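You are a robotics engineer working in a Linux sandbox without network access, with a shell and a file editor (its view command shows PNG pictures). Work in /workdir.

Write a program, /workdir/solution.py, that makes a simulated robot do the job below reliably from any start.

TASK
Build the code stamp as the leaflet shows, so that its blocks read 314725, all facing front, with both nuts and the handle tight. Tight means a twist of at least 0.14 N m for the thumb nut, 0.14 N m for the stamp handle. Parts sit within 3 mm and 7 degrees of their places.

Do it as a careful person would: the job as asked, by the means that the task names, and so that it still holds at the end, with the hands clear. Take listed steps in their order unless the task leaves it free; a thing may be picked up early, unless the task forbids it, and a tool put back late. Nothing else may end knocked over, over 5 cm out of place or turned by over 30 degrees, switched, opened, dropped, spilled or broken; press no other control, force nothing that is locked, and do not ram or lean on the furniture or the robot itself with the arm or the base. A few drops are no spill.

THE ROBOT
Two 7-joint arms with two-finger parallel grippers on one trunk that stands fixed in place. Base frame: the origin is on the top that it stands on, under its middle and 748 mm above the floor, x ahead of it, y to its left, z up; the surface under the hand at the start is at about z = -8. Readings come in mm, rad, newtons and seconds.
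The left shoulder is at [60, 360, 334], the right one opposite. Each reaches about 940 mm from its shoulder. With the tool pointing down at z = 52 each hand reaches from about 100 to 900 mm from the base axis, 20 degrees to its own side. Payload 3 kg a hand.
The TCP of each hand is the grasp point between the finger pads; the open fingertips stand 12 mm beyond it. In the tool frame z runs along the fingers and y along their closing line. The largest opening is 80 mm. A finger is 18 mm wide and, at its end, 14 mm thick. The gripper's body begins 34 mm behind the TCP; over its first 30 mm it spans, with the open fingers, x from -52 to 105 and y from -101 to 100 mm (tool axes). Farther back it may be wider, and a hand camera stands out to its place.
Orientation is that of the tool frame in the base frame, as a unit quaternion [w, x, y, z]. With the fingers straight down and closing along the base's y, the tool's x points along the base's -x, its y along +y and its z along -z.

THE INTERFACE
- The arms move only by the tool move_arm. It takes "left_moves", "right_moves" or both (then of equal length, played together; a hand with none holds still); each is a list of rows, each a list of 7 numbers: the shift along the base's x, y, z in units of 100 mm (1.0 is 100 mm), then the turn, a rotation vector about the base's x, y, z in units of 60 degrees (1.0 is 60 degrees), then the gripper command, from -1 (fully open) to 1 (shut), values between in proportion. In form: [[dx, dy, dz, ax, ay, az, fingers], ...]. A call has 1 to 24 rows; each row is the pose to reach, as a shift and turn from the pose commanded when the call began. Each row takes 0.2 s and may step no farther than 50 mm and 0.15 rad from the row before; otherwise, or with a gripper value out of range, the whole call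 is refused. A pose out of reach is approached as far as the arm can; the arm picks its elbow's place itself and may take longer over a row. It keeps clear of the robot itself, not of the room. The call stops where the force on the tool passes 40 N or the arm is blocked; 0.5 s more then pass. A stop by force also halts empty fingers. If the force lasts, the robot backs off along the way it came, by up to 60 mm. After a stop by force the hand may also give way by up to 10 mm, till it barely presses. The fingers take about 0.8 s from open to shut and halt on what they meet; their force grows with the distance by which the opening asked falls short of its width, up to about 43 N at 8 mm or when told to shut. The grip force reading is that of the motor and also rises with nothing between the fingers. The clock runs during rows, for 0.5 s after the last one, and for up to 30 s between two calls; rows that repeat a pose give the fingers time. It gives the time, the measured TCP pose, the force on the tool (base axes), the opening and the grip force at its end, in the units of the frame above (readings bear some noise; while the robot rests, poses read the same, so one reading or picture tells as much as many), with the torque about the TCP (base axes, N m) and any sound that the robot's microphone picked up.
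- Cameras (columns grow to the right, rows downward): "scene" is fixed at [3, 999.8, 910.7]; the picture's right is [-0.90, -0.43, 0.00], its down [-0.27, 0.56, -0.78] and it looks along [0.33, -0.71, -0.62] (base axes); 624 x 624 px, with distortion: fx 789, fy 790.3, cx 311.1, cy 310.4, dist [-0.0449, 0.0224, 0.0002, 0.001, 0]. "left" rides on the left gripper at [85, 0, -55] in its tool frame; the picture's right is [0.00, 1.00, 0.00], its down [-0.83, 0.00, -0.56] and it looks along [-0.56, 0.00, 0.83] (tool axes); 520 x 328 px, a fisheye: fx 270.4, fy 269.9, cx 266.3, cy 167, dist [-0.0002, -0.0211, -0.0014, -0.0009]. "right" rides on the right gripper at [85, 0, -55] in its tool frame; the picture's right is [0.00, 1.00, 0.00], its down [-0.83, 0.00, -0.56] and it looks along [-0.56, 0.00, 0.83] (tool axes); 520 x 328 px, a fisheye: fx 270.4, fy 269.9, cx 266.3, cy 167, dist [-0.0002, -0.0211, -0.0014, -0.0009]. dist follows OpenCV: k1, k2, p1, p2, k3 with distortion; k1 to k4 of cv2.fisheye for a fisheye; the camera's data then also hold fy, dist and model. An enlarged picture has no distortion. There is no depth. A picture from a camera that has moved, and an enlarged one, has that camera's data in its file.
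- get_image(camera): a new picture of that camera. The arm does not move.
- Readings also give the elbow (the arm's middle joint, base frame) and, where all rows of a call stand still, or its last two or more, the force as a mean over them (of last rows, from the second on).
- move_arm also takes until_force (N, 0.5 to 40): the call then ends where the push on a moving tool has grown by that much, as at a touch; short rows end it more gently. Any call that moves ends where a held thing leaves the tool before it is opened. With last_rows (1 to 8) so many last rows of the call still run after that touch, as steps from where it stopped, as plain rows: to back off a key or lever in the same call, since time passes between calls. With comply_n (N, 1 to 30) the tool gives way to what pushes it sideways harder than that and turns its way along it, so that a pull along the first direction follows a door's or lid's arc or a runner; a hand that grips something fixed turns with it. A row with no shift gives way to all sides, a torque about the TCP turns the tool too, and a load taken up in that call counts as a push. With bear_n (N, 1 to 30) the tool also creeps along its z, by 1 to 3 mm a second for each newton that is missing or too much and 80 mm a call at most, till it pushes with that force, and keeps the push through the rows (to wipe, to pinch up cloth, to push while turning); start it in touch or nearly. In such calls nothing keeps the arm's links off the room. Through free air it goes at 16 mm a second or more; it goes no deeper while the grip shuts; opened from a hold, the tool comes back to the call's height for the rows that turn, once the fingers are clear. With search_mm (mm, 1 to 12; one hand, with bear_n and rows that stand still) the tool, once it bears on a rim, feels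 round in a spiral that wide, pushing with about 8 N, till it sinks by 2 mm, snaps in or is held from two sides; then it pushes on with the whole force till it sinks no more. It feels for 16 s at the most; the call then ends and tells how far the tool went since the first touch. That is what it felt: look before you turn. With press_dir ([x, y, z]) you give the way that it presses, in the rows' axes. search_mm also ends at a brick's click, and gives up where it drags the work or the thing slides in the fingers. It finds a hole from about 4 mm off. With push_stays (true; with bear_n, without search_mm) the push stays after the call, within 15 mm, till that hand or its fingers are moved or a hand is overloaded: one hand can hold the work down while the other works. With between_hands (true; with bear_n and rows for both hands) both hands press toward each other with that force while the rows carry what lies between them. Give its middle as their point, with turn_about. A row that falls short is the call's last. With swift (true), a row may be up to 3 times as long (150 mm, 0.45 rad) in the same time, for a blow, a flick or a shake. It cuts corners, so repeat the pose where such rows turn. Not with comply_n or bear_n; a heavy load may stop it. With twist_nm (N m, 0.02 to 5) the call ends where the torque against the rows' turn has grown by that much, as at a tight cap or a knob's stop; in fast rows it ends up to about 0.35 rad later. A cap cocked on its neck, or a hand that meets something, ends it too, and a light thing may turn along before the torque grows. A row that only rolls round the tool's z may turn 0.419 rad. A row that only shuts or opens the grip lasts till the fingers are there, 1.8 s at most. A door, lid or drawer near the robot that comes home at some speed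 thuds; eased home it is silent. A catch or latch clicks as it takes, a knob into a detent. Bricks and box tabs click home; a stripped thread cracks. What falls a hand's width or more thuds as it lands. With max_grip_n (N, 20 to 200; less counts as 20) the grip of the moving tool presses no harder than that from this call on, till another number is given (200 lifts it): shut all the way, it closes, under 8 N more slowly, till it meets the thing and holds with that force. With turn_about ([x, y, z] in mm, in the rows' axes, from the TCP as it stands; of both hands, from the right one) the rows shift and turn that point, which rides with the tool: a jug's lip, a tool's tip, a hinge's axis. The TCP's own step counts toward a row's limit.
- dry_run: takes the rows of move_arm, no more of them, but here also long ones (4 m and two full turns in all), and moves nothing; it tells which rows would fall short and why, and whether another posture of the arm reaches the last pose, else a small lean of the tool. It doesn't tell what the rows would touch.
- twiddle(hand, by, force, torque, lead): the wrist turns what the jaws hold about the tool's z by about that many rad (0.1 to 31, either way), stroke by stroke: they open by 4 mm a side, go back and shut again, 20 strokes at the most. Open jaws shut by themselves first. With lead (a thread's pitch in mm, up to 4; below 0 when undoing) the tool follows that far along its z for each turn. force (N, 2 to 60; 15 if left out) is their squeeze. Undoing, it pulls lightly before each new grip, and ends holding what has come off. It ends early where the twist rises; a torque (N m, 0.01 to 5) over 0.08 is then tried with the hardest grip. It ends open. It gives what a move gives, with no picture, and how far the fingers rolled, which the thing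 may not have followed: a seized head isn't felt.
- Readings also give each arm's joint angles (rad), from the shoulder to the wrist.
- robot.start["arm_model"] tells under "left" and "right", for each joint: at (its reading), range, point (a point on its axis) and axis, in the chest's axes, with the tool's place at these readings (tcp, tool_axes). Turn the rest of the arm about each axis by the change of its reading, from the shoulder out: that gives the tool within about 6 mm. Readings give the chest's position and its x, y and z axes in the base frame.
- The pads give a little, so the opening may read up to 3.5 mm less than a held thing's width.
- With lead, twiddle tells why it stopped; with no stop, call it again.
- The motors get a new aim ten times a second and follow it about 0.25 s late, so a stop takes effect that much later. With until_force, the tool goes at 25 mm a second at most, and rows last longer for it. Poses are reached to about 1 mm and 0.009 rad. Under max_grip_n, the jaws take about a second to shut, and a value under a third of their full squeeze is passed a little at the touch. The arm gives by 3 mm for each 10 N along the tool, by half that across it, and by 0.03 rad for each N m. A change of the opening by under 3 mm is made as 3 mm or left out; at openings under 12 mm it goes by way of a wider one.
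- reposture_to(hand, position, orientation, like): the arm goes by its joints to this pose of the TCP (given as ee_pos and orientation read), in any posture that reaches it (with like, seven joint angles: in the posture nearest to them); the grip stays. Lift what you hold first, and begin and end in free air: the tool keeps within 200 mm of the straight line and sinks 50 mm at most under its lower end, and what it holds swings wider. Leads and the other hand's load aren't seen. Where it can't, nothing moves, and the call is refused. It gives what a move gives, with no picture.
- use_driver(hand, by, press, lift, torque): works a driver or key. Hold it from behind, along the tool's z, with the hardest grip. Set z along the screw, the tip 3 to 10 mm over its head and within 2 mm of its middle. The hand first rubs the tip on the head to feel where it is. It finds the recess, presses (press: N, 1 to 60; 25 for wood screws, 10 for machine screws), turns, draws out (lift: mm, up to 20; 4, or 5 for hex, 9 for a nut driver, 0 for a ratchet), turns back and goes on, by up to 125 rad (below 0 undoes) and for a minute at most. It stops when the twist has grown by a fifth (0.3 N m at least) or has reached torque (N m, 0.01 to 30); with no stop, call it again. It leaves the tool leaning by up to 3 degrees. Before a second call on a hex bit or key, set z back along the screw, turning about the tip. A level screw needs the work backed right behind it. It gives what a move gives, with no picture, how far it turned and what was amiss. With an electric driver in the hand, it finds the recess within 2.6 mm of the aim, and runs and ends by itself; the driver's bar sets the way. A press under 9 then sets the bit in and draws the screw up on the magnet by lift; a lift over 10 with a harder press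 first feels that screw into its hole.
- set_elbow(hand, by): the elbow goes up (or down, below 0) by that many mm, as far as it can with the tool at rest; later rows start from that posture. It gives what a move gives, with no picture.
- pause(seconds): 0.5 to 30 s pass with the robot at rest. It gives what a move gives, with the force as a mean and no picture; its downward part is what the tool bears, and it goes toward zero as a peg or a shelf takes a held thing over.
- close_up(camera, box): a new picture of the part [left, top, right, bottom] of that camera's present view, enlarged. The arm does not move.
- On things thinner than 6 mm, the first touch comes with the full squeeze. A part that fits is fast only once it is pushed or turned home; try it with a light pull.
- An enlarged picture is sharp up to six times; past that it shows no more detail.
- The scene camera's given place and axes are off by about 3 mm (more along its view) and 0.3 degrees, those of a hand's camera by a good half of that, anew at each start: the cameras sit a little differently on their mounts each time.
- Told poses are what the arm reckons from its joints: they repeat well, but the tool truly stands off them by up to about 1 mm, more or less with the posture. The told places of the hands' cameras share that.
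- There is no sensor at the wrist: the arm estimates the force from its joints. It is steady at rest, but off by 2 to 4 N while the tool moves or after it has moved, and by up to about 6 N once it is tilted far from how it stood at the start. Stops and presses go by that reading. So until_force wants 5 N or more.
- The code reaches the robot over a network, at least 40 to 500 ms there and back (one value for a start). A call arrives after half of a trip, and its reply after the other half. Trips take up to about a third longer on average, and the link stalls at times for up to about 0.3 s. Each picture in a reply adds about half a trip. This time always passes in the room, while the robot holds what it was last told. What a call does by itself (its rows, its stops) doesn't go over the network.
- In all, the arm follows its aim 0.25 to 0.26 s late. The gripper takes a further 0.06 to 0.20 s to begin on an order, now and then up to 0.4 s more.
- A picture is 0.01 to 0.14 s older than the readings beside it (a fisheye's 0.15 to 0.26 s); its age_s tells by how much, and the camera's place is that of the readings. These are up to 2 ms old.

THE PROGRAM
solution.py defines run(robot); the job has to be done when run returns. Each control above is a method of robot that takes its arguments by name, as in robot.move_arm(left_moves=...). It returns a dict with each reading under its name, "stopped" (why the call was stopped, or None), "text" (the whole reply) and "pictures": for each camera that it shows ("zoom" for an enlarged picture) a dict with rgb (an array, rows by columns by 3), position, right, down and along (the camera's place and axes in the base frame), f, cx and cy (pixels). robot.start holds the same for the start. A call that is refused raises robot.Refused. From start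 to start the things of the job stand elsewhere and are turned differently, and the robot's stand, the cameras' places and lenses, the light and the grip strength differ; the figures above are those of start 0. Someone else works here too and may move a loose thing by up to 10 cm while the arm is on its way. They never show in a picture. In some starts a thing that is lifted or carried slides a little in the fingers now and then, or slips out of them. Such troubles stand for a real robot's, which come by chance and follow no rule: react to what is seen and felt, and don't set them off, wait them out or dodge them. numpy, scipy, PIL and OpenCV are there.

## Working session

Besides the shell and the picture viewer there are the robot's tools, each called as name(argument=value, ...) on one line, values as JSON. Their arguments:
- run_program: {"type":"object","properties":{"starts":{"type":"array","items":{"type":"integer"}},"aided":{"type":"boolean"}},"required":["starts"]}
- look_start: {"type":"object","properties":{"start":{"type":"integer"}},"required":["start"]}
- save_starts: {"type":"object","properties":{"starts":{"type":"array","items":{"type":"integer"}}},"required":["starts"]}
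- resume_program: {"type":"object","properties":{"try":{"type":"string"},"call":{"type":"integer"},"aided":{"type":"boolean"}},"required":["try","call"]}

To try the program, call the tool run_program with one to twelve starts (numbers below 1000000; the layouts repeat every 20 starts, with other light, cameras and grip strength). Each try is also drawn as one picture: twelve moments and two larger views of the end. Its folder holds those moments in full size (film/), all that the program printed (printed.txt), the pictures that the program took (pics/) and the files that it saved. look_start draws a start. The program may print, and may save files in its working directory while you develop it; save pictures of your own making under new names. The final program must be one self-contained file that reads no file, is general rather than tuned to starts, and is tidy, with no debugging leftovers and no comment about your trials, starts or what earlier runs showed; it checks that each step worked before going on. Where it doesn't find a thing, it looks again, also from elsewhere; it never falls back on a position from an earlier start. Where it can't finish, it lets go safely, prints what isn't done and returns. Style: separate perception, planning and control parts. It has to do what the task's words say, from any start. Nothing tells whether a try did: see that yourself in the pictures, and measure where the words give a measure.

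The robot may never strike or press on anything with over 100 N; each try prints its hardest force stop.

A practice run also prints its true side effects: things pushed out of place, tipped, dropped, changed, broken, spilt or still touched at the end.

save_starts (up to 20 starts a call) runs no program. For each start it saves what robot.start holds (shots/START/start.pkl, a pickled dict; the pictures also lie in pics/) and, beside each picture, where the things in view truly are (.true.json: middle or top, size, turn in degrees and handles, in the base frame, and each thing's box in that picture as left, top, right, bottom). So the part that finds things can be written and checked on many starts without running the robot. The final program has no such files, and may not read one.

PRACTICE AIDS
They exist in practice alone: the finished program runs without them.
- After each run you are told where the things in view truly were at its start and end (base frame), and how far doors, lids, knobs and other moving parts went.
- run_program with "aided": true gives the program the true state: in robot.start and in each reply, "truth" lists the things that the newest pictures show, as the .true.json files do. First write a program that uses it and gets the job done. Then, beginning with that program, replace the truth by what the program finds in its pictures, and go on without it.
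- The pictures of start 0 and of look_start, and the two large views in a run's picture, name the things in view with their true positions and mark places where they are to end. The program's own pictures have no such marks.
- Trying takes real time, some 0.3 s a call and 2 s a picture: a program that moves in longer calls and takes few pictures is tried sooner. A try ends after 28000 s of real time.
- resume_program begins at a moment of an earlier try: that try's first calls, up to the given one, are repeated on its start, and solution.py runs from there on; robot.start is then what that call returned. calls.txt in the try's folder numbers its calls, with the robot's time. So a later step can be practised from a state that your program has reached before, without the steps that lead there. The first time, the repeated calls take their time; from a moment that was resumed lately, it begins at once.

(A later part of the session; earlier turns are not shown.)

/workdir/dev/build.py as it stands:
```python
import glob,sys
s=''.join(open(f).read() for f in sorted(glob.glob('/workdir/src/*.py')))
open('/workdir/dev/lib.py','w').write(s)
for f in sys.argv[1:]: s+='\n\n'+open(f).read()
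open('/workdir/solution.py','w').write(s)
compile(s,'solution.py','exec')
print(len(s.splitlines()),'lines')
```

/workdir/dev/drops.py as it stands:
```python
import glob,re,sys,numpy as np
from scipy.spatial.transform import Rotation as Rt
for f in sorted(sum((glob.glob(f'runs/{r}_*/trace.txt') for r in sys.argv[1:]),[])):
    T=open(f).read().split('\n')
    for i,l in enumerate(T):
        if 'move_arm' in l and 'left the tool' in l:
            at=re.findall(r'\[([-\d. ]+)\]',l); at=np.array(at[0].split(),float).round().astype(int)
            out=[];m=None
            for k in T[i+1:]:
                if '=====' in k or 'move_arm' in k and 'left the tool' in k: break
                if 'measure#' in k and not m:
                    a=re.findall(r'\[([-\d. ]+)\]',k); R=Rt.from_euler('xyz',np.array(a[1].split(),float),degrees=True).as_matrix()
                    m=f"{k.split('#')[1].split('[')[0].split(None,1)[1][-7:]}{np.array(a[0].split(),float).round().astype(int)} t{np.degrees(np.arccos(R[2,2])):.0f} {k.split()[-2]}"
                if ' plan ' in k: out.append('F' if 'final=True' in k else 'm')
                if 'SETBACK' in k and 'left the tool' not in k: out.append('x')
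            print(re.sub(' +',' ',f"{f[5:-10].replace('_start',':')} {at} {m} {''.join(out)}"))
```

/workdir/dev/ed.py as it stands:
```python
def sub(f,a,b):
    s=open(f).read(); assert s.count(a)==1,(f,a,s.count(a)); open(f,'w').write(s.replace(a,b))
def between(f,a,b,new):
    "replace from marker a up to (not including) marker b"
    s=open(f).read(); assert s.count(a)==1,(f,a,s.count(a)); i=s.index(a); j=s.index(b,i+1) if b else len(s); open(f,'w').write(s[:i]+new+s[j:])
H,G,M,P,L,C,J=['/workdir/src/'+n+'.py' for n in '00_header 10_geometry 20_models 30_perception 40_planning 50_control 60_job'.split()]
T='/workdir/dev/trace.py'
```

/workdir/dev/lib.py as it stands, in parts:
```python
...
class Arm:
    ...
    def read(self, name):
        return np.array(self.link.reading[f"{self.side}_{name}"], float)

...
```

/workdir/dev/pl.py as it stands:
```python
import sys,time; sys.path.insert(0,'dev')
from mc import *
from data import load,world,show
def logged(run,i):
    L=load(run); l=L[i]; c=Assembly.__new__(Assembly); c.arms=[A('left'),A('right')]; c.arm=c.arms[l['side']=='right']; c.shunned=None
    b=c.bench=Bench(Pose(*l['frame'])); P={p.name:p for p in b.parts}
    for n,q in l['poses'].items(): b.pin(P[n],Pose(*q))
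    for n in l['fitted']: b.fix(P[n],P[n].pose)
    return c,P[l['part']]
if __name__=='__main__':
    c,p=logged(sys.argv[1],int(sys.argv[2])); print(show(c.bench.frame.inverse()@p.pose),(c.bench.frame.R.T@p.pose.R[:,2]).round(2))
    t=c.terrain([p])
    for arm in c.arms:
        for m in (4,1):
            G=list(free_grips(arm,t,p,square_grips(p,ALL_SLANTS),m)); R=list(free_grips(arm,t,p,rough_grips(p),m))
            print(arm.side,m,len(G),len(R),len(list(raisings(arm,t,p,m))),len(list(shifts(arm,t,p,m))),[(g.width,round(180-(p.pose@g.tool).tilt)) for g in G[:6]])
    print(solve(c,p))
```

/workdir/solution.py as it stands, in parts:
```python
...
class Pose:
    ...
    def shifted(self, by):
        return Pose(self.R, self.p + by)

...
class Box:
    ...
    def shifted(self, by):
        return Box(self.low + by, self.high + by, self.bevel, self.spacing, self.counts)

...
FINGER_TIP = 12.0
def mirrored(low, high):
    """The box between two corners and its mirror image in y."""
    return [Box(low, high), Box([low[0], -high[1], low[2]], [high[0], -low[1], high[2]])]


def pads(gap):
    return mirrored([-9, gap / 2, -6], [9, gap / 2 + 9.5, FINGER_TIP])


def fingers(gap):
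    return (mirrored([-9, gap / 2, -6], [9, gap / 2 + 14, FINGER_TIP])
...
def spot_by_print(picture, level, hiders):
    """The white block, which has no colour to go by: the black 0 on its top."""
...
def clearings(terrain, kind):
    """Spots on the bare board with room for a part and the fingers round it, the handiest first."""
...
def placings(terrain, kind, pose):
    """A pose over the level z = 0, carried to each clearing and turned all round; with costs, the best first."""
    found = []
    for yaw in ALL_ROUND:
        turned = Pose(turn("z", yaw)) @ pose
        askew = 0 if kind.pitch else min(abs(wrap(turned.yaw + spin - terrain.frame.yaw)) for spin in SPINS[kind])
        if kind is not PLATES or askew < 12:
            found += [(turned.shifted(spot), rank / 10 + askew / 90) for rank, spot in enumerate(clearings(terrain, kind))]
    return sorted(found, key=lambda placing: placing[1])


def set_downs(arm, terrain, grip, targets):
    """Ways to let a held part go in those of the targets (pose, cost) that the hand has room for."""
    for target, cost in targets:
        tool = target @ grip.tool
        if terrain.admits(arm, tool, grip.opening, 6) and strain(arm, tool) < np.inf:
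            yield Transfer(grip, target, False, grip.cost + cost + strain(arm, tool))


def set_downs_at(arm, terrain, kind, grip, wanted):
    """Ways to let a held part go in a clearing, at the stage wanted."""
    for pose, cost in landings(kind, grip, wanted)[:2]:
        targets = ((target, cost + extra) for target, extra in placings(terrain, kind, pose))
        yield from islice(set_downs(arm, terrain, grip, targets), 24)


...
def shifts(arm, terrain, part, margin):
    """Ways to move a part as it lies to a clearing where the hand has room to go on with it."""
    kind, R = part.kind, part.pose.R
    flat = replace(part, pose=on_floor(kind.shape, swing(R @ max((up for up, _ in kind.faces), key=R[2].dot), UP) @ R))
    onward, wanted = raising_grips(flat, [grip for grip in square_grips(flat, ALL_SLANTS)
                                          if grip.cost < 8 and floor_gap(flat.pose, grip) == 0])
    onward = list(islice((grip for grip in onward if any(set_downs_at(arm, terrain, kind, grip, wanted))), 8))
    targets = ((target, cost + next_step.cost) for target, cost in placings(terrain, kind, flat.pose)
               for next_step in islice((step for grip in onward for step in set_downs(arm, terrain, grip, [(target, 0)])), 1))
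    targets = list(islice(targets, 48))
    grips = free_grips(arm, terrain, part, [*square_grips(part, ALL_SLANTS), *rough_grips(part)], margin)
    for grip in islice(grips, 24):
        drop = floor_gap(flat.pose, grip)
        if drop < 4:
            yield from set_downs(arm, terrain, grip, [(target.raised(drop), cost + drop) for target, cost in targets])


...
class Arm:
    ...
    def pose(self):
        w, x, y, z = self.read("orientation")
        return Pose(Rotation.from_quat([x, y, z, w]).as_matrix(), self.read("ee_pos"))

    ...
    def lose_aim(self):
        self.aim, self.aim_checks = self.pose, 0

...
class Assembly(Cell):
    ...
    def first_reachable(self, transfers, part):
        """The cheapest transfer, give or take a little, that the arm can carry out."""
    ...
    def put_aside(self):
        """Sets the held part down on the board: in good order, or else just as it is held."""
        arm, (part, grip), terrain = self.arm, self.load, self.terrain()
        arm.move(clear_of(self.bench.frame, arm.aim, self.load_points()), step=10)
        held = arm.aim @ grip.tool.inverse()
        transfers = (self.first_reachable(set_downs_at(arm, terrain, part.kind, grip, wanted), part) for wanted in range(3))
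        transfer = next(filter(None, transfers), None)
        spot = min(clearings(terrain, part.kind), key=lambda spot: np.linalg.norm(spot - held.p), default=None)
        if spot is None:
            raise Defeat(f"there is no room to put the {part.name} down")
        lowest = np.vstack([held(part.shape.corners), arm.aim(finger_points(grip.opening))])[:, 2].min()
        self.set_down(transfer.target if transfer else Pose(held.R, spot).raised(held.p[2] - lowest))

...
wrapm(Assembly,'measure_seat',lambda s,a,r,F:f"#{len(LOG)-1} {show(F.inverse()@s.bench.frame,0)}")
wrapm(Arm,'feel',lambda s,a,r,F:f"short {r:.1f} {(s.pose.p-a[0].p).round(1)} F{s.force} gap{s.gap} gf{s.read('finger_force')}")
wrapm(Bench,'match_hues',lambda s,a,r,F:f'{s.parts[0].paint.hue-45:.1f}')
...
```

```bash
cd /workdir && sed -n 1,380p src/30_perception.py
```

```text
# ----------------------------------------------------------------------------
# Perception
# ----------------------------------------------------------------------------

# Qualities of a pose: known for sure, in need of no second thought, just believed, worth a closer look.
CERTAIN, CONVINCING, PLAUSIBLE, FAINT = 2.0, 0.62, 0.42, 0.36
LEGIBLE = 0.72


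def camera_pose(data):
    u, _, v = np.linalg.svd(np.stack([data["right"], data["down"], data["along"]], 1))
    return Pose(u @ v, data["position"])


def disc(radius):
    return cv2.getStructuringElement(cv2.MORPH_ELLIPSE, (2 * int(radius) + 1,) * 2)


def window(image, corner, size, outside=0.0):
    """The part of an image that begins at a corner, which may lie outside it."""
    shift = np.float32([[1, 0, -corner[0]], [0, 1, -corner[1]]])
    return cv2.warpAffine(image, shift, tuple(map(int, size)), borderValue=outside)


def sample(image, pixels):
    """Bilinear samples of an image at an array of (column, row) places."""
    grid = pixels.reshape(len(pixels), -1, 2).astype(np.float32)
    values = cv2.remap(image, grid, None, cv2.INTER_LINEAR, borderMode=cv2.BORDER_REPLICATE)
    return values.reshape(pixels.shape[:-1] + image.shape[2:])


class Picture:
    """An enlarged picture (a plain pinhole view) with the poses of its camera and hand."""

    def __init__(self, data, camera, tool, gap, white):
        self.rgb, self.f, self.centre = data["rgb"], data["f"], np.array([data["cx"], data["cy"]])
        self.camera, self.tool, self.gap, self.white = camera, tool, gap, white
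        self.size = np.array(self.rgb.shape[1::-1])
        self.masks = {}

    def project(self, points):
        local = self.camera.local(points)
        return self.f * local[..., :2] / np.maximum(local[..., 2:], 1.0) + self.centre

    def rays(self, pixels):
        flat = (np.asarray(pixels, float) - self.centre) / self.f
        return unit(np.concatenate([flat, np.ones_like(flat[..., :1])], -1) @ self.camera.R.T)

    def on_level(self, pixels, z):
        rays = self.rays(pixels)
        return self.camera.p + rays * ((z - self.camera.p[2]) / rays[..., 2:])

    def scale_at(self, point):
        """Pixels per mm near a point."""
        return self.f / max(self.camera.local(point)[2], 1.0)

    def contains(self, pixels, margin=0):
        return np.all((pixels >= margin) & (pixels <= self.size - 1 - margin), axis=-1)

    @cached_property
    def colour(self):
        """The smoothed picture without the camera's colour cast; red that glare has clipped is made up for."""
        red, green, blue = cv2.split(self.rgb / np.float32(self.white))
        red = np.where(self.rgb[..., 0] > 248, np.maximum(red, green + (green - blue) / 3), red)
        return cv2.GaussianBlur(cv2.merge([red, green, blue]), (0, 0), 0.9)

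    @cached_property
    def grey(self):
        return self.colour.mean(-1)

    @cached_property
    def hsv(self):
        """Hue, saturation and value; the saturation is made up for glare that outshines the board."""
        hsv = cv2.cvtColor(cv2.GaussianBlur(self.colour, (0, 0), 0.8), cv2.COLOR_RGB2HSV)
        hsv[..., 1] *= np.clip(self.colour.min(-1) / (0.7 * np.percentile(self.grey, 70)), 1, 2) ** 2
        return hsv

    def painted(self, paint):
        if paint not in self.masks:
            self.masks[paint] = np.float32(paint(self))
        return self.masks[paint]

    @cached_property
    def gripper(self):
        return self.tool, Shape(fingers(self.gap + 2.5))

    def flatten(self, image, plane, half_width, half_depth, scale):
        """The image as it lies on the plane z = 0 of a pose, with +y up; and where it is seen."""
        x = (np.arange(round(2 * half_width * scale)) + 0.5) / scale - half_width
        y = half_depth - (np.arange(round(2 * half_depth * scale)) + 0.5) / scale
        pixels = self.project(plane(np.stack([*np.meshgrid(x, y), np.zeros((len(y), len(x)))], -1)))
        blur = 0.4 * self.scale_at(plane.p) / scale
        if blur > 0.7:
            image = cv2.GaussianBlur(image, (0, 0), blur)
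        return sample(image, pixels), self.contains(pixels)

    def silhouette(self, solid, pose, shrink):
        """A solid's outline, filled, in a picture that is smaller by `shrink`; and its corner."""
        hulls = [np.clip((self.project(pose(hull)) + 0.5) / shrink - 0.5, -200, 720) for hull in solid.hulls]
        corner = np.floor(np.vstack(hulls).min(0))
        mask = np.zeros(np.int32(np.vstack(hulls).max(0) - corner + 2)[::-1], np.uint8)
        for hull in hulls:
            cv2.fillConvexPoly(mask, cv2.convexHull(np.int32((hull - corner) * 16)), 1, shift=4)
        return np.float32(mask), corner


def ramp(values, low, high):
    return np.clip((values - low) / (high - low), 0, 1)


@dataclass(frozen=True)
class Hue:
    """A paint: rates pixels from 0 to 1 by how near they are to a hue (degrees), if vivid enough.

    A glossy part mirrors the room along its outline, where edges count that much without paint.
    """

    hue: float
    spread: float
    vivid: float
    gloss: float = 0.25

    def __call__(self, picture):
        hues, saturation, _ = cv2.split(picture.hsv)
        return (ramp(np.abs(wrap(hues - self.hue)), 1.3 * self.spread, 0.7 * self.spread)
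                * ramp(saturation, self.vivid - 0.08, self.vivid + 0.08))


def unshaded(grey):
    """Brightness relative to the board, rebuilt from its sharp steps alone so that soft shadows drop out."""
    light = np.log(cv2.GaussianBlur(grey, (0, 0), 1.0) + 5)
    dx, dy = np.diff(light, axis=1, append=light[:, -1:]), np.diff(light, axis=0, append=light[-1:])
    sharp = ramp(cv2.dilate(np.hypot(dx, dy), disc(2)), 0.012, 0.03)
    sources = np.diff(dx * sharp, axis=1, prepend=0) + np.diff(dy * sharp, axis=0, prepend=0)
    rows, columns = (2 * np.cos(np.pi * np.arange(count) / count) - 2 for count in light.shape)
    light = idctn(dctn(sources) / np.minimum(rows[:, None] + columns, -1e-6))
    return np.exp(light - np.percentile(light, 60))


def black_paint(picture):
    return ramp(unshaded(picture.grey), 0.82, 0.64) * ramp(picture.hsv[..., 1], 0.4, 0.25)


def find_edges(picture, shape, pose, paint, reach, hiders):
    """Searches across each edge of the model; gives the model's points, the directions of
    search, the pixels found, how clear each find is (0 to 1), and how many there would be
    with nothing in the way."""
    points, normals, kinds = shape.edges(pose.local(picture.camera.p))
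    world = pose(points)
    pixels = picture.project(world)
    keep = picture.contains(pixels, 4)
    for place, hider in [picture.gripper, *hiders]:
        if np.linalg.norm(place(hider.middle) - pose(shape.middle)) > hider.radius + shape.radius + 70:
            continue
        local = place.local(world + 0.8 * normals @ pose.R.T)
        sight = unit(place.local(picture.camera.p) - local)
        keep &= ~hider.blocks(local - sight, sight)
    points, normals, kinds, world, pixels = (a[keep] for a in (points, normals, kinds, world, pixels))
    if not len(points):
        return points, pixels, pixels, np.zeros(0), len(keep)

    across = unit(picture.project(world + 0.1 * normals @ pose.R.T) - pixels)
    along = across[:, ::-1] * [1, -1]
    scale = picture.scale_at(pose.p)
    radius = max(2.0, reach * scale)
    offsets = np.arange(-np.ceil(radius) - 4, np.ceil(radius) + 4.1, 0.5)
    grid = (pixels[:, None, None] + across[:, None, None] * offsets[:, None, None]
            + along[:, None, None] * np.arange(-2, 3)[:, None])
    colours = sample(picture.colour, grid).mean(2)
    change = (colours[:, 8:-4] - colours[:, 4:-8]) / np.sqrt(colours[:, 6:-6].mean(-1, keepdims=True).mean(1, keepdims=True) + 10)
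    score = np.linalg.norm(change, axis=-1)
    dark_inside = (kinds == HOLE) | (kinds == OUTLINE) & (paint is black_paint)
    score[dark_inside] *= change[dark_inside].mean(-1) > 0
    if isinstance(paint, Hue):
        painted = sample(picture.painted(paint), grid).mean(2)
        inside = cv2.dilate(painted, np.ones((1, int(2 * scale) + 1), np.uint8), anchor=(int(2 * scale), 0))
        leaves = np.maximum(ramp(inside[:, :-12] - painted[:, 12:], 0, 0.5), paint.gloss)
        score[kinds == OUTLINE] *= leaves[kinds == OUTLINE]
    offsets = offsets[7:-7]
    before, peak, after = score[:, :-2], score[:, 1:-1], score[:, 2:]
    peak = peak * (peak >= np.maximum(before, after))
    best = np.arange(len(points)), (peak * np.exp(-0.5 * (offsets / radius) ** 2)).argmax(1)
    before, peak, after = before[best], peak[best], after[best]
    shift = 0.25 * (before - after) / np.minimum(before - 2 * peak + after, -1e-6)
    found = pixels + across * (offsets[best[1]] + np.clip(shift, -0.25, 0.25))[:, None]
    clear = ramp(peak, 0.2, 1.0)
    return points, across, found, clear * np.where(kinds == CREASE, 0.5, 1.0), len(keep)


def stiffness(shift, degrees, axes=np.eye(3)):
    """How firmly a pose is known, from its likely shifts and turns about the given axes."""
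    spread = np.r_[np.broadcast_to(shift, 3), np.radians(np.broadcast_to(degrees, 3))]
    both = np.kron(np.eye(2), axes)
    return both @ np.diag(spread ** -2.0) @ both.T


def fit(shape, guess, pictures, prior, reach, paint=None, hiders=(), calibrate=False):
    """Fits a model to the edges in pictures, starting within `reach` mm of the truth.

    Gives the pose, the share of the model's edges that were found, and the correction to
    the camera's mount (none unless calibrate is set).
    """
    pose, mount = guess, Pose()
    cameras = [picture.camera for picture in pictures]
    priors = np.zeros((12, 12))
    priors[:6, :6] = prior
    priors[6:, 6:] = stiffness(2.0, 0.25) if calibrate else stiffness(1e-3, 1e-4)
    support = 0.0
    for span in [*np.geomspace(reach, 0.5, 7), 0.5]:
        slopes, misses, weights, tolerances, total = [], [], [], [], 0
        for picture in pictures:
            points, across, found, clear, count = find_edges(picture, shape, pose, paint, span, hiders)
            total += count
            world = pose(points)
            local = picture.camera.local(world)
            scale = picture.scale_at(pose.p)
            pull = np.c_[across, -(across * local[:, :2]).sum(1) / local[:, 2]] * picture.f / local[:, 2:]
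            pull_world = pull @ picture.camera.R.T
            slopes.append(np.c_[pull_world, np.cross(world - pose.p, pull_world), -pull, -np.cross(local, pull)])
            misses.append(((picture.project(world) - found) * across).sum(1))
            weights.append(clear * 0.25 / (0.3 + 0.06 * scale) ** 2)
            tolerances.append(np.full(len(points), max(0.5 * span * scale, 1.0)))
        slopes, misses, weights, tolerances = map(np.concatenate, (slopes, misses, weights, tolerances))
        if len(misses) < 12:
            return guess, 0.0, Pose()
        offset = np.r_[guess.step_to(pose), Pose().step_to(mount)]
        step = np.zeros(12)
        for _ in range(6):
            trust = weights / (1 + ((misses + slopes @ step) / tolerances) ** 2) ** 2
            step = -np.linalg.solve(slopes.T @ (slopes * trust[:, None]) + priors,
                                    slopes.T @ (trust * misses) + priors @ offset)
        pose = pose.nudged(step[:6])
        hits = (weights > 0) & (np.abs(misses + slopes @ step) < 1.3 * tolerances)
        support = float(hits.sum() / max(len(hits), 0.4 * total))
        if calibrate:
            mount = mount @ Pose().nudged(step[6:])
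            for picture, camera in zip(pictures, cameras):
                picture.camera = camera @ mount
    return pose, support, mount


def best_match(image, template, angles):
    """The best place (row, column) and angle of a turned template in an image, and its score."""
    side = int(np.hypot(*template.shape)) | 1
    best = (-1.0, None, None)
    for angle in angles:
        warp = cv2.getRotationMatrix2D((np.array(template.shape[::-1]) - 1) / 2, angle, 1)
        warp[:, 2] += (side - np.array(template.shape[::-1])) / 2
        turned = cv2.warpAffine(template, warp, (side, side), borderMode=cv2.BORDER_REPLICATE)
        mask = cv2.warpAffine(np.ones_like(template), warp, (side, side))
        padded = cv2.copyMakeBorder(image, *[side // 2] * 4, cv2.BORDER_REFLECT)
        scores = cv2.matchTemplate(padded, turned, cv2.TM_CCOEFF_NORMED, mask=np.float32(mask > 0.9))
        scores[~(np.abs(scores) <= 1)] = 0
        place = np.unravel_index(scores.argmax(), scores.shape)
        best = max(best, (scores[place], place, angle), key=lambda match: match[0])
    return best


def find_frame(picture, centre):
    """Looks for the row of six dark pockets round a place; gives the frame's pose or None."""
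    half = 260
    image, seen = picture.flatten(np.log(picture.grey + 5), Pose(p=centre), half, half, 0.5)
    image[~seen] = np.median(image)
    image += np.random.default_rng(0).normal(0, 0.02, image.shape).astype(np.float32)
    template = np.ones((32, 150), np.float32)
    for x in POCKETS_X:
        template[7:25, int(68 + x):int(82 + x)] = 0
    template = cv2.resize(template, None, fx=0.5, fy=0.5, interpolation=cv2.INTER_AREA)
    score, (row, column), yaw = best_match(image, template, range(-180, 0, 3))
    if score < 0.45:
        return None
    middle = picture.project(centre + [2 * column + 1 - half, half - 2 * row - 1, 0])
    fits = [fit(FRAME, Pose(turn("z", yaw), picture.on_level(middle, centre[2] + dz)), [picture],
                stiffness(10, (0.3, 0.3, 3)), 4.0) for dz in (-12, 0, 12)]
    pose, support, _ = max(fits, key=lambda result: result[1])
    return pose if support > 0.5 else None


def board_white(picture, frame):
    """The colour cast of a picture, from the bare grey board behind the frame."""
    patch, seen = picture.flatten(picture.rgb, frame @ Pose(p=[0, 60, BOARD_Z]), 90, 50, 0.5)
    colour = np.median(patch[seen], axis=0)
    return colour / colour.mean()


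@dataclass(eq=False)
class Part:
    """One loose part: what it looks like, where it belongs in the frame, and where it is."""

    name: str
    kind: Kind
    paint: object
    place: Pose = None
    digit: str = None
    pose: Pose = None

    @property
    def shape(self):
        return self.kind.shape

    @property
    def middle(self):
        return self.pose(self.shape.middle)


def kit_parts():
    """The parts in the leaflet's order, and the two spare blocks."""
    paints = {"3": Hue(45, 11, 0.4), "1": Hue(2, 12, 0.35), "4": Hue(124, 40, 0.18),
              "7": Hue(277, 28, 0.2), "2": Hue(22, 11, 0.5), "5": Hue(220, 28, 0.28)}
    brass = Hue(41, 17, 0.35)
    wanted = [Part(f"block {digit}", BLOCKS, paints[digit], Pose(p=[x, 0, -0.9]), digit)
              for digit, x in zip(CODE, POCKETS_X)]
    wanted.append(Part("back plate", PLATES, black_paint, Pose(p=[0, 0, PLATE_TOP])))
    wanted += [Part(f"{side} thumb nut", NUTS, brass, Pose(p=[x, 0, PLATE_TOP + 7.5]))
               for side, x in zip(("left", "right"), POSTS_X)]
    wanted.append(Part("handle", HANDLES, Hue(29, 22, 0.28, gloss=0.5), Pose(p=[0, 0, PLATE_TOP + 0.5])))
    return wanted, [Part("block 6", BLOCKS, Hue(343, 24, 0.2)), Part("block 0", BLOCKS, None)]


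class Cover:
    """Rates outlines of a part in a picture: +1 for each mm2 of its paint, -1 for each without."""

    UNSEEN = -0.25

    def __init__(self, picture, part, near, hiders, floor=-np.inf):
        """Hiders that stay under the height `floor` are left out."""
        self.picture, self.shape = picture, part.shape
        self.shrink = max(1, int(picture.scale_at(near) / 1.4))
        self.scale = picture.scale_at(near) / self.shrink
        paint = cv2.resize(picture.painted(part.paint), None, fx=1 / self.shrink, fy=1 / self.shrink,
                           interpolation=cv2.INTER_AREA)
        self.seen = np.ones_like(paint)
        for pose, shape in [picture.gripper, *hiders]:
            for solid in shape.solids:
                corners = pose(np.vstack(solid.hulls))
                if picture.camera.local(corners)[:, 2].min() > 10 and corners[:, 2].max() > floor:
                    mask, corner = picture.silhouette(solid, pose, self.shrink)
                    behind = window(mask, -corner, paint.shape[::-1]) > 0
                    same_paint = paint[behind].sum() > 0.6 * behind.sum()
                    self.seen[behind & (same_paint | (paint < 0.5))] = 0
        self.paint = cv2.morphologyEx(paint * self.seen, cv2.MORPH_CLOSE, disc(2.5 * self.scale))
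        self.seen = np.maximum(self.seen, self.paint)
        self.worth = 2 * self.paint - self.seen + self.UNSEEN * (1 - self.seen)

    def gains(self, pose, reach):
        """The outline's worth at all shifts of up to `reach` mm."""
        mask, corner = self.picture.silhouette(self.shape, pose, self.shrink)
        pad = int(reach * self.scale)
        around = window(self.worth, corner - pad, np.array(mask.shape[::-1]) + 2 * pad, self.UNSEEN)
        return cv2.matchTemplate(around, mask, cv2.TM_CCORR) / self.scale ** 2

    def gain(self, pose):
        return self.gains(pose, 0).item()

    def share(self, pose):
        """How far the outline is painted, where it is in sight, and a ring round it isn't."""
        mask, corner = self.picture.silhouette(self.shape, pose, self.shrink)
        pad = int(12 * self.scale)
        mask = np.pad(mask, pad)
        ring = cv2.dilate(mask, disc(pad)) - cv2.dilate(mask, disc(pad // 2))
        paint, seen = (window(image, corner - pad, mask.shape[::-1]) for image in (self.paint, self.seen))
        inside = (paint * mask).sum() / max((seen * mask).sum(), 0.4 * mask.sum(), 1)
        outside = (paint * ring).sum() / max(ring.sum(), 1)
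        return float(inside * (1 - ramp(outside, 0.2, 0.7)))

    def best_ray(self, pose, reach):
        """The ray on which the part's middle covers most, if it keeps its orientation."""
        gains = self.gains(pose, reach)
        shift = np.array(np.unravel_index(gains.argmax(), gains.shape)[::-1]) - len(gains) // 2
        return self.picture.rays(self.picture.project(pose(self.shape.middle)) + shift * self.shrink)

    def blobs(self, level):
        """Places on a level where patches of the part's paint lie."""
        patches = cv2.morphologyEx(np.uint8(self.paint > 0.6), cv2.MORPH_OPEN, disc(4 * self.scale))
        _, _, stats, centres = cv2.connectedComponentsWithStats(patches)
        areas = stats[1:, cv2.CC_STAT_AREA] / self.scale ** 2
        sized = (areas > 6 * self.shape.radius) & (areas < 300 * self.shape.radius)
        return self.picture.on_level((centres[1:][sized] + 0.5) * self.shrink, level)
```

```bash
cd /workdir && sed -n 381,700p src/30_perception.py
```

```text
def resting_orientations(kind):
    """For each face that a part can rest on, its orientations all round."""
    step = int(np.degrees(5.5 / kind.shape.radius))
    return [[turn("z", yaw) @ swing(unit(up), UP) for yaw in range(0, 1 if kind.pitch and not up[1] else 360, step)]
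            for up in kind.rests]


def resting_height(shape, R):
    """How high the middle of a shape is when its lowest point touches a level top."""
    return -((shape.corners - shape.middle) @ R[2]).min()


def outline_guesses(covers, orientations, near, reach, level):
    """A pose for each orientation that best covers the paint in all pictures; the best first."""
    shape, guesses = covers[0].shape, []
    for R in orientations:
        pose = Pose(R, near - R @ shape.middle)
        normal = 1e-3 * np.outer(UP, UP)
        target = normal @ UP * (level + resting_height(shape, R))
        for cover in covers:
            ray = cover.best_ray(pose, reach)
            across = np.eye(3) - np.outer(ray, ray)
            normal, target = normal + across, target + across @ cover.picture.camera.p
        guesses.append(pose.shifted(np.linalg.solve(normal, target) - near))
    return sorted(guesses, key=lambda guess: -sum(cover.gain(guess) for cover in covers))


def distinct(shape, poses, count):
    """The first few poses that don't fill nearly the same space."""
    kept = []
    for pose in poses:
        if len(kept) < count and all(shape.distance(other.local(pose(shape.corners))).max() > 2.5 for other in kept):
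            kept.append(pose)
    return kept


def best_fit(part, covers, guesses, prior, hiders, reach=None, floor=-np.inf):
    """The best of the fits from several guesses, and its quality (0 to 1), which falls under the floor."""
    pictures = [cover.picture for cover in covers]
    reach = reach or max(2.5, part.shape.radius / 15)
    fits = [fit(part.shape, guess, pictures, prior, reach, part.paint, hiders)[:2] for guess in guesses]
    rated = [(pose, support * np.mean([cover.share(pose) for cover in covers])
              * ramp(pose(part.shape.corners)[:, 2].min() - floor, -8, -2)) for pose, support in fits]
    return max(rated, key=lambda result: result[1])


def tidied(kind, pose):
    """A round part's pose with its x axis level."""
    if not kind.pitch:
        return pose
    axis = pose.R[:, 2]
    return Pose(turn("z", heading(axis) + 90) @ turn("x", angle_between(axis, UP)), pose.p)


def spot(part, picture, frame, hiders):
    """All poses, with their quality, in which a part may be lying in a wide picture."""
    level = frame([0, 0, BOARD_Z])[2]
    if part.paint is None:
        return spot_by_print(picture, level, hiders)
    cover = Cover(picture, part, picture.on_level(picture.size / 2, level), hiders)
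    found = []
    for near in cover.blobs(level + 14):
        if BOARD.distance(frame.local(near) * [1, 1, 0] + UP * BOARD_Z) > (1 if part.kind is PLATES else 80):
            continue
        guesses = [outline_guesses([cover], orientations, near, 0.6 * part.shape.radius,
                                   level + 10 * (part.kind is PLATES))[0]
                   for orientations in resting_orientations(part.kind)]
        fits = [best_fit(part, [cover], [guess], stiffness((4, 4, 1), (2, 2, 10)), hiders)
                for guess in guesses if cover.share(guess) > 0.6]
        fits = [(pose, quality * (1 if pose.tilt < 30 else 0.87)) for pose, quality in fits]
        found += sorted(fits, key=lambda result: -result[1])[:1]
    return [(tidied(part.kind, pose), quality) for pose, quality in found]


def spot_by_print(picture, level, hiders):
    """The white block, which has no colour to go by: the black 0 on its top."""
    centre, half = picture.on_level(picture.size / 2, level + 32), 160
    colour, seen = picture.flatten(np.log(picture.colour + 5), Pose(p=centre), half, half, 1)
    image = colour.mean(-1)
    image[~seen | (np.ptp(colour, axis=-1) > 0.28)] = np.median(image)
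    image += np.random.default_rng(0).normal(0, 0.05, image.shape).astype(np.float32)
    template = cv2.GaussianBlur(np.pad(1 - DIGITS["0"], ((1, 1), (2, 2)), constant_values=1), (0, 0), 0.6)
    score, (row, column), yaw = best_match(image, template, range(0, 360, 12))
    pose = Pose(turn("z", yaw), centre + [column + 0.5 - half, half - row - 0.5, -16])
    return [(pose, score - 0.25)] if score > 0.8 else []


def cover_round(picture, part, pose, hiders):
    """A cover for a part that is thought to be near a pose."""
    return Cover(picture, part, pose(part.shape.middle), hiders, pose(part.shape.corners)[:, 2].min() + 2)


def measure(part, pictures, sighting, level, hiders):
    """The pose of a part in close pictures from several sides, however it lies; and its quality."""
    covers = [cover_round(picture, part, sighting, hiders) for picture in pictures]
    near = sighting(part.shape.middle)
    guesses = [sighting] + [outline_guesses(covers, orientations, near, 22, level)[0]
                            for orientations in resting_orientations(part.kind)]
    pose, quality = best_fit(part, covers, guesses, stiffness(3, 8), hiders, floor=level)
    if quality < CONVINCING:
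        rng = np.random.default_rng(0)
        guesses, near = [pose, *guesses], pose(part.shape.middle)
        for spread in (0.5, 0.25, 0.12, 0.05):
            tried = [from_rotvec(rng.normal(0, spread, 3) * (k > 0)) @ guess.R
                     for guess in distinct(part.shape, guesses, 5) for k in range(40)]
            guesses = outline_guesses(covers, tried, near, 12, level)
            near = guesses[0](part.shape.middle)
        other = best_fit(part, covers, distinct(part.shape, guesses, 4), stiffness(3, 10), hiders, floor=level)
        if other[1] > quality + 0.04:
            pose, quality = other
    pose = tidied(part.kind, pose)
    if pose.tilt < 8:
        levelled = Pose(swing(pose.R[:, 2], UP) @ pose.R, pose.p)
        other = best_fit(part, covers, [levelled], stiffness(2, (0.02, 0.02, 3)), hiders, 1.5)
        if other[1] > quality - 0.12:
            pose, quality = other
    return tidied(part.kind, pose), quality


def remeasure(part, picture, pose, hiders):
    """The pose of a part that is thought to be within a few mm of a pose; and its quality."""
    return best_fit(part, [cover_round(picture, part, pose, hiders)], [pose], stiffness((2, 2, 1), 2), hiders, 2.5)


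def measure_on_axis(part, picture, pose, hiders):
    """The pose of a part that can only have moved up or down; and its quality."""
    guesses = [pose.raised(dz) for dz in (0, 2.5)]
    return best_fit(part, [cover_round(picture, part, pose, hiders)], guesses, stiffness((0.3, 0.3, 3), 0.3), hiders)


def clearest_fit(shape, frame, offsets, pictures, prior, reach):
    """The fit, begun at offsets from the frame, that has the clearest edges, as grain makes faint ones anywhere."""
    rated = []
    for x, y in product(offsets, repeat=2):
        pose, support, _ = fit(shape, frame @ Pose(p=[x, y, 0]), pictures, prior, reach)
        clear = np.concatenate([[0], *(find_edges(picture, shape, pose, None, 0.3, ())[3] for picture in pictures)])
        rated.append((pose, support * np.minimum(2 * clear, 1).mean()))
    return max(rated, key=lambda result: result[1] - 0.06 * frame.gap_to(result[0])[0] / max(offsets))


def measure_thread(thread, picture, frame):
    """The frame's pose that puts the end of a post or stud where it is seen; and its quality."""
    return clearest_fit(thread, frame, (0, -3, 3), [picture], stiffness((4, 4, 0.01), 0.001), 2)


def measure_stamp(pictures, frame, fitted):
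    """The pose of the frame with parts fitted to it, which may have slid a few cm; and its quality."""
    solids = [solid.shifted(frame.local(part.pose.p)) for part in fitted
              for solid in part.shape.solids[:1 if part.kind is BLOCKS else None]]
    stamp = Shape(FRAME.drawn[:3] + solids, FRAME.drawn[3:], FRAME.solids[3:])
    return clearest_fit(stamp, frame, (0, -8, 8, -16, 16), pictures, stiffness((8, 8, 0.05), (0.02, 0.02, 4)), 5)


def measure_held(part, picture, held, hiders):
    """The part's pose in the tool's frame, after it may have slid between the pads."""
    tool = picture.tool
    before = tool @ held
    cover = Cover(picture, part, before(part.shape.middle), ())
    slid = [(tool @ Pose(turn("y", pitch), [x, 0, 3]) @ Pose(p=[0, 0, -3]) @ held).raised(-drop)
            for pitch in np.linspace(-1, 1, 9) * np.degrees(8 / part.shape.radius)
            for x in (-2.5, 0, 2.5) for drop in (0, 2, 4, 6, 8, 10)]
    slid.sort(key=lambda pose: -cover.gain(pose))
    straight = [before.raised(-drop) for drop in (0, 3, 6)]
    pose, quality = best_fit(part, [cover], straight, stiffness((0.5, 0.3, 3), (0.4, 0.5, 0.4), tool.R), hiders, 2)
    loose = best_fit(part, [cover], distinct(part.shape, slid, 3), stiffness((2, 0.5, 3), (1, 4, 1), tool.R), hiders, 2)
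    if loose[1] > quality + 0.08:
        pose, quality = loose
    return tool.inverse() @ pose, quality


def read_block(picture, pose):
    """The digit on top of a block, whether the pose has its front right, and how sure that is."""
    top, _ = picture.flatten(picture.colour, pose @ Pose(p=[0, 0, 16]), 7.5, 11.5, 4)
    chroma = np.ptp(top, axis=-1) + 8
    ink = 1 - chroma / cv2.morphologyEx(chroma, cv2.MORPH_CLOSE, disc(12))
    scores = {(digit, forward): cv2.matchTemplate(
        ink, cv2.resize(glyph if forward else glyph[::-1, ::-1], None, fx=4, fy=4), cv2.TM_CCOEFF_NORMED).max()
        for digit, glyph in DIGITS.items() for forward in (True, False)}
    best = max(scores, key=scores.get)
    return *best, scores[best]


def hue_offset(part, picture):
    """By how many degrees a part's hue is off from that of its paint."""
    mask, corner = picture.silhouette(part.shape, part.pose, 1)
    hues, saturation, _ = picture.hsv[window(mask, -corner, picture.size) > 0].T
    return np.median(wrap(hues - part.paint.hue)[saturation >= np.median(saturation)])


def overlap(shape, pose, other):
    """Whether a shape in a pose would take up the same space as another part."""
    middle = pose(shape.middle)
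    return min(other.shape.distance(other.pose.local(middle)), shape.distance(pose.local(other.middle))) < 3


class Bench:
    """What is known of the work: the frame, the parts fitted to it and sightings of the others."""

    def __init__(self, frame):
        self.frame = frame
        self.wanted, spares = kit_parts()
        self.parts = self.wanted + spares
        self.fitted = {}        # how high each fitted part stands over its place
        self.sightings = []     # (quality, part, pose)

    @property
    def level(self):
        return self.frame([0, 0, BOARD_Z])[2]

    def level_at(self, place):
        """The height of the board, or near its edge and beyond that of the table."""
        inside = np.all(np.abs(self.frame.local(place) - BOARD.middle)[:2] < BOARD.half[:2] - 20)
        return self.level + (0 if inside else TABLE_Z - BOARD_Z)

    @property
    def loose(self):
        return [part for part in self.parts if part not in self.fitted]

    def goal(self, part):
        return self.frame @ part.place

    def things(self, but=()):
        """Poses and shapes of the frame and of the parts whose places are known."""
        known = [(part.pose, part.shape) for part in self.parts if part.pose is not None and part not in but]
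        return known if FRAME in but else [(self.frame, FRAME), *known]

    def settle(self):
        """Gives each loose part its best sighting that no better one contradicts."""
        for part in self.parts:
            part.pose = self.goal(part).raised(self.fitted[part]) if part in self.fitted else None
        for quality, part, pose in sorted(self.sightings, key=lambda sighting: -sighting[0]):
            others = [other for other in self.parts if other.pose is not None and quality < CERTAIN]
            if part.pose is None and not any(overlap(part.shape, pose, other) for other in others):
                part.pose = pose

    def move_frame(self, frame):
        self.frame = frame
        self.settle()

    def forget(self, part):
        """The part isn't where it was thought to be."""
        self.sightings = [(quality, seen, pose) for quality, seen, pose in self.sightings
                          if seen.paint is not part.paint or not overlap(seen.shape, pose, part)]
        self.settle()

    def presume(self, part, pose):
        self.sightings.insert(0, (CERTAIN, part, pose))
        self.settle()

    def align(self, part, pose):
        """Slides the frame under a part that is seen in its place."""
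        self.frame = self.frame.shifted((pose.p - self.goal(part).p) * [1, 1, 0])

    def pin(self, part, pose):
        """The part is known to be in this pose."""
        if part in self.fitted:
            self.align(part, pose)
            self.fix(part, pose)
        part.pose = pose
        self.sightings = [(quality, seen, place) for quality, seen, place in self.sightings
                          if seen is not part and not overlap(seen.shape, place, part)]
        self.presume(part, pose)

    def fix(self, part, pose):
        """The part has been fitted to the frame."""
        self.fitted[part] = pose.p[2] - self.goal(part).p[2]
        self.settle()

    def doubt(self, part):
        """The part may have come out of its place."""
        del self.fitted[part]
        self.pin(part, part.pose)

    def within(self, tile, part, pose):
        return tile.distance(self.frame.local(pose(part.shape.middle))) < 0

    def survey(self, picture, tile):
        """Adds what a wide picture shows on a tile; older sightings that it doesn't bear out fade."""
        def borne_out(part, pose):
            return part.paint and Cover(picture, part, pose.p, hiders).share(pose) > 0.6

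        hiders = self.things(but=self.loose)
        old = [(min(quality, CONVINCING) * 0.7 if self.within(tile, part, pose) and not borne_out(part, pose)
                else quality, part, pose) for quality, part, pose in self.sightings if part not in self.fitted]
        new = [(quality, part, pose) for part in self.loose for pose, quality in spot(part, picture, self.frame, hiders)
               if quality > FAINT and self.within(tile, part, pose)]
        self.sightings = []
        for quality, part, pose in sorted(old + new, key=lambda sighting: -sighting[0]):
            if all(seen is not part or pose.gap_to(better)[0] > 12 for _, seen, better in self.sightings):
                self.sightings.append((quality, part, pose))
        self.settle()

    def match_hues(self, picture):
        """The blocks' colours vary together from kit to kit; tunes their paints to those in a picture."""
        blocks = [part for part in self.parts if part.kind is BLOCKS and part.paint]
        shift = np.median([hue_offset(part, picture) for part in blocks
                           if part.pose is not None and picture.contains(picture.project(part.middle))] or [0])
        for part in blocks:
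            part.paint = replace(part.paint, hue=part.paint.hue + shift)

    def candidates(self, part, tile):
        """Where on a tile a part has been sighted, the likeliest place first."""
        found = [(quality + 0.2 * (pose is part.pose), pose) for quality, seen, pose in self.sightings
                 if seen is part and self.within(tile, part, pose)]
        return [pose for _, pose in sorted(found, key=lambda candidate: -candidate[0])]
```

```bash
cd /workdir && for r in 035 040 042 046 048 050; do grep -h "Trying to" runs/${r}_start*/printed.txt | grep -E "left the tool|between the fingers" | sed -E 's/Trying to install the ([a-z ]*[a-z0-9]).*: (the .* arm was stopped|it isn).*/\1/; s/:.*//' ; done | sed -E 's/block.*/block/; s/(left|right) thumb//' | sort | uniq -c; ls -d runs/0{35,40,42,46,48,50}_start* | wc -l; python3 dev/drops.py 040 042 046 048 050 2>&1 | tail -40
python3 - <<'E'
import ast,re,collections
s=open('/workdir/dev/lib.py').read()
t=ast.parse(s)
names=collections.Counter(re.findall(r'[A-Za-z_]\w*',s))
for n in ast.walk(t):
    if isinstance(n,(ast.FunctionDef,ast.ClassDef)):
        uses=sum(1 for m in ast.walk(t) if (isinstance(m,ast.Name) and m.id==n.name) or (isinstance(m,ast.Attribute) and m.attr==n.name))
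        if not uses and not n.name.startswith('__'): print('unused def',n.name)
    if isinstance(n,ast.FunctionDef):
        used={m.id for m in ast.walk(n) if isinstance(m,ast.Name) and isinstance(m.ctx,ast.Load)}
        for a in n.args.args:
            if a.arg not in used and a.arg not in('self','cls'): print('unused arg',n.name,a.arg)
        for m in ast.walk(n):
            if isinstance(m,ast.Name) and isinstance(m.ctx,ast.Store) and m.id not in used and m.id!='_': print('unused local',n.name,m.id)
attrs={m.attr for m in ast.walk(t) if isinstance(m,ast.Attribute) and isinstance(m.ctx,ast.Load)}
for c in t.body:
    if isinstance(c,ast.ClassDef):
        for f in c.body:
            if isinstance(f,ast.FunctionDef) and f.name not in attrs and not f.name.startswith('__'): print('unused method',c.name,f.name)
for m in ast.walk(t):
    if isinstance(m,ast.Attribute) and isinstance(m.ctx,ast.Store) and m.attr not in attrs: print('unused attr',m.attr)
loads={m.id for m in ast.walk(t) if isinstance(m,ast.Name) and isinstance(m.ctx,ast.Load)}
for n in t.body:
    if isinstance(n,ast.Assign):
        for m in ast.walk(n):
            if isinstance(m,ast.Name) and isinstance(m.ctx,ast.Store) and m.id not in loads: print('unused const',m.id)
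    if isinstance(n,(ast.Import,ast.ImportFrom)):
        for a in n.names:
            if (a.asname or a.name) not in loads: print('unused import',a.name)
print([ (i+1,len(l)) for i,l in enumerate(s.splitlines()) if len(l)>120])
E
grep -n "bear_n" dev/lib.py
```

```text
     13  nut
      5 back plate
     11 block
      5 handle
64
/workdir/dev/drops.py:13: RuntimeWarning: invalid value encountered in arccos
  m=f"{k.split('#')[1].split('[')[0].split(None,1)[1][-7:]}{np.array(a[0].split(),float).round().astype(int)} t{np.degrees(np.arccos(R[2,2])):.0f} {k.split()[-2]}"
040:81 [-193 47 98] lock 5 [-221 39 -2] t39 q0.81 mF
040:86 [-20 57 93] lock 5 [-66 62 -3] t0 q0.82 F
040:86 [ 17 18 119] handle [-14 53 -11] t29 q0.85 mF
040:91 [31 50 74] plate [ 70 54 -11] t0 q0.86 mF
042:128 [174 -31 78] mb nut [160 -41 -12] t0 q0.85 F
046:1019 [236 -22 66] mb nut [239 -23 -12] t0 q0.85 F
046:1028 [-94 36 93] lock 3 [-177 20 -10] t73 q0.41 mmmmFxF
046:1028 [217 -38 66] mb nut [220 -39 -12] t0 q0.95 F
048:141 [212 55 109] handle [200 22 -6] t84 q0.81 m
048:141 [144 79 115] handle [141 85 -7] t84 q0.77 mmF
048:145 [208 53 73] plate [229 48 -2] t0 q0.84 F
048:147 [30 45 93] lock 2 [ 60 50 -10] t90 q0.70 xxxxxxxxxxxxxx
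048:148 [24 48 94] lock 2 [-26 65 -10] t90 q0.67 mmmF
048:148 [160 56 74] plate [206 55 -1] t0 q0.87 F
048:148 [218 -39 10] mb nut [220 -40 -12] tnan q0.83 F
048:148 [106 0 118] handle [153 -4 -18] t0 q0.65 F
048:149 [-124 27 93] lock 3 [-150 19 -3] t0 q0.78 F
048:149 [265 -31 118] handle [294 -42 -18] t0 q0.79 F
050:161 [-292 -45 91] lock 2 [-299 -34 -3] t104 q0.69 mmF
unused def pads
unused arg spot_by_print hiders
unused def run
unused method Arm force
[(609, 130), (1438, 123), (1478, 126), (2131, 124)]
1577:            if stopped or "bear_n" in options or distance > 8 or angle > 3:
1579:                return stopped or (None if "bear_n" in options else "fell short")
```

```bash
cd /workdir && PYTHONPATH=dev python3 - <<'E'
from ed import *
sub(M,'''def pads(gap):
    return mirrored([-9, gap / 2, -6], [9, gap / 2 + 9.5, FINGER_TIP])


''','')
sub(P,'return spot_by_print(picture, level, hiders)','return spot_by_print(picture, level)')
sub(P,'def spot_by_print(picture, level, hiders):','def spot_by_print(picture, level):')
sub(P,'''    change = (colours[:, 8:-4] - colours[:, 4:-8]) / np.sqrt(colours[:, 6:-6].mean(-1, keepdims=True).mean(1, keepdims=True) + 10)
''','''    grain = np.sqrt(colours[:, 6:-6].mean((1, 2), keepdims=True) + 10)
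    change = (colours[:, 8:-4] - colours[:, 4:-8]) / grain
''')
sub(C,'''    @property
    def force(self):
        return self.read("ft_force")

''','')
sub(C,'''            if stopped or "bear_n" in options or distance > 8 or angle > 3:
                self.lose_aim()
                return stopped or (None if "bear_n" in options else "fell short")
''','''            if stopped or distance > 8 or angle > 3:
                self.lose_aim()
                return stopped or "fell short"
''')
sub(L,'''            found += [(turned.shifted(spot), rank / 10 + askew / 90) for rank, spot in enumerate(clearings(terrain, kind))]
''','''            found += [(turned.shifted(spot), rank / 10 + askew / 90)
                      for rank, spot in enumerate(clearings(terrain, kind))]
''')
sub(L,'''    kind, R = part.kind, part.pose.R
    flat =''','''    def next_steps(target):
        return (step for grip in onward for step in set_downs(arm, terrain, grip, [(target, 0)]))

    kind, R = part.kind, part.pose.R
    flat =''')
sub(L,'''               for next_step in islice((step for grip in onward for step in set_downs(arm, terrain, grip, [(target, 0)])), 1))
''','''               for next_step in islice(next_steps(target), 1))
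''')
sub(J,'''        transfers = (self.first_reachable(set_downs_at(arm, terrain, part.kind, grip, wanted), part) for wanted in range(3))
''','''        transfers = (self.first_reachable(set_downs_at(arm, terrain, part.kind, grip, wanted), part)
                     for wanted in range(3))
''')
sub(T,"F{s.force}","F{s.read('ft_force')}")
E
python3 dev/build.py && diff <(cat bak/src_050/*.py) solution.py; grep -nE "\bpads\(|\.force\b|open\(|pickle|start [0-9]|truth" solution.py; python3 -c "
import importlib.util as u; s=u.spec_from_file_location('sol','/workdir/solution.py'); m=u.module_from_spec(s); import sys; sys.modules['sol']=m; s.loader.exec_module(m); print('imports', m.run)"; timeout 400 python3 dev/pl.py 048_start147 60 2>&1 | tail -8
```

```text
2240 lines
413,416d412
< def pads(gap):
<     return mirrored([-9, gap / 2, -6], [9, gap / 2 + 9.5, FINGER_TIP])
< 
< 
609c605,606
<     change = (colours[:, 8:-4] - colours[:, 4:-8]) / np.sqrt(colours[:, 6:-6].mean(-1, keepdims=True).mean(1, keepdims=True) + 10)
---
>     grain = np.sqrt(colours[:, 6:-6].mean((1, 2), keepdims=True) + 10)
>     change = (colours[:, 8:-4] - colours[:, 4:-8]) / grain
878c875
<         return spot_by_print(picture, level, hiders)
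---
>         return spot_by_print(picture, level)
894c891
< def spot_by_print(picture, level, hiders):
---
> def spot_by_print(picture, level):
1438c1435,1436
<             found += [(turned.shifted(spot), rank / 10 + askew / 90) for rank, spot in enumerate(clearings(terrain, kind))]
---
>             found += [(turned.shifted(spot), rank / 10 + askew / 90)
>                       for rank, spot in enumerate(clearings(terrain, kind))]
1471a1470,1472
>     def next_steps(target):
>         return (step for grip in onward for step in set_downs(arm, terrain, grip, [(target, 0)]))
> 
1478c1479
<                for next_step in islice((step for grip in onward for step in set_downs(arm, terrain, grip, [(target, 0)])), 1))
---
>                for next_step in islice(next_steps(target), 1))
1551,1554d1551
<     def force(self):
<         return self.read("ft_force")
< 
<     @property
1577c1574
<             if stopped or "bear_n" in options or distance > 8 or angle > 3:
---
>             if stopped or distance > 8 or angle > 3:
1579c1576
<                 return stopped or (None if "bear_n" in options else "fell short")
---
>                 return stopped or "fell short"
2131c2128,2129
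<         transfers = (self.first_reachable(set_downs_at(arm, terrain, part.kind, grip, wanted), part) for wanted in range(3))
---
>         transfers = (self.first_reachable(set_downs_at(arm, terrain, part.kind, grip, wanted), part)
>                      for wanted in range(3))
634:    """Fits a model to the edges in pictures, starting within `reach` mm of the truth.
imports <function run at 0x7ffbb02ba480>
[ 60.2   50.61 -10.85] [ -16.29  -89.62 -165.03] [ 1.   -0.02  0.01]
left 4 0 40 0 546 []
left 1 0 53 0 575 []
right 4 0 40 0 578 []
right 1 0 53 0 612 []
(True, ['r:S4w32.0l0/0c7', 'r:R4w24l25/61c6', 'r:F6w24l0/0c2'])
```

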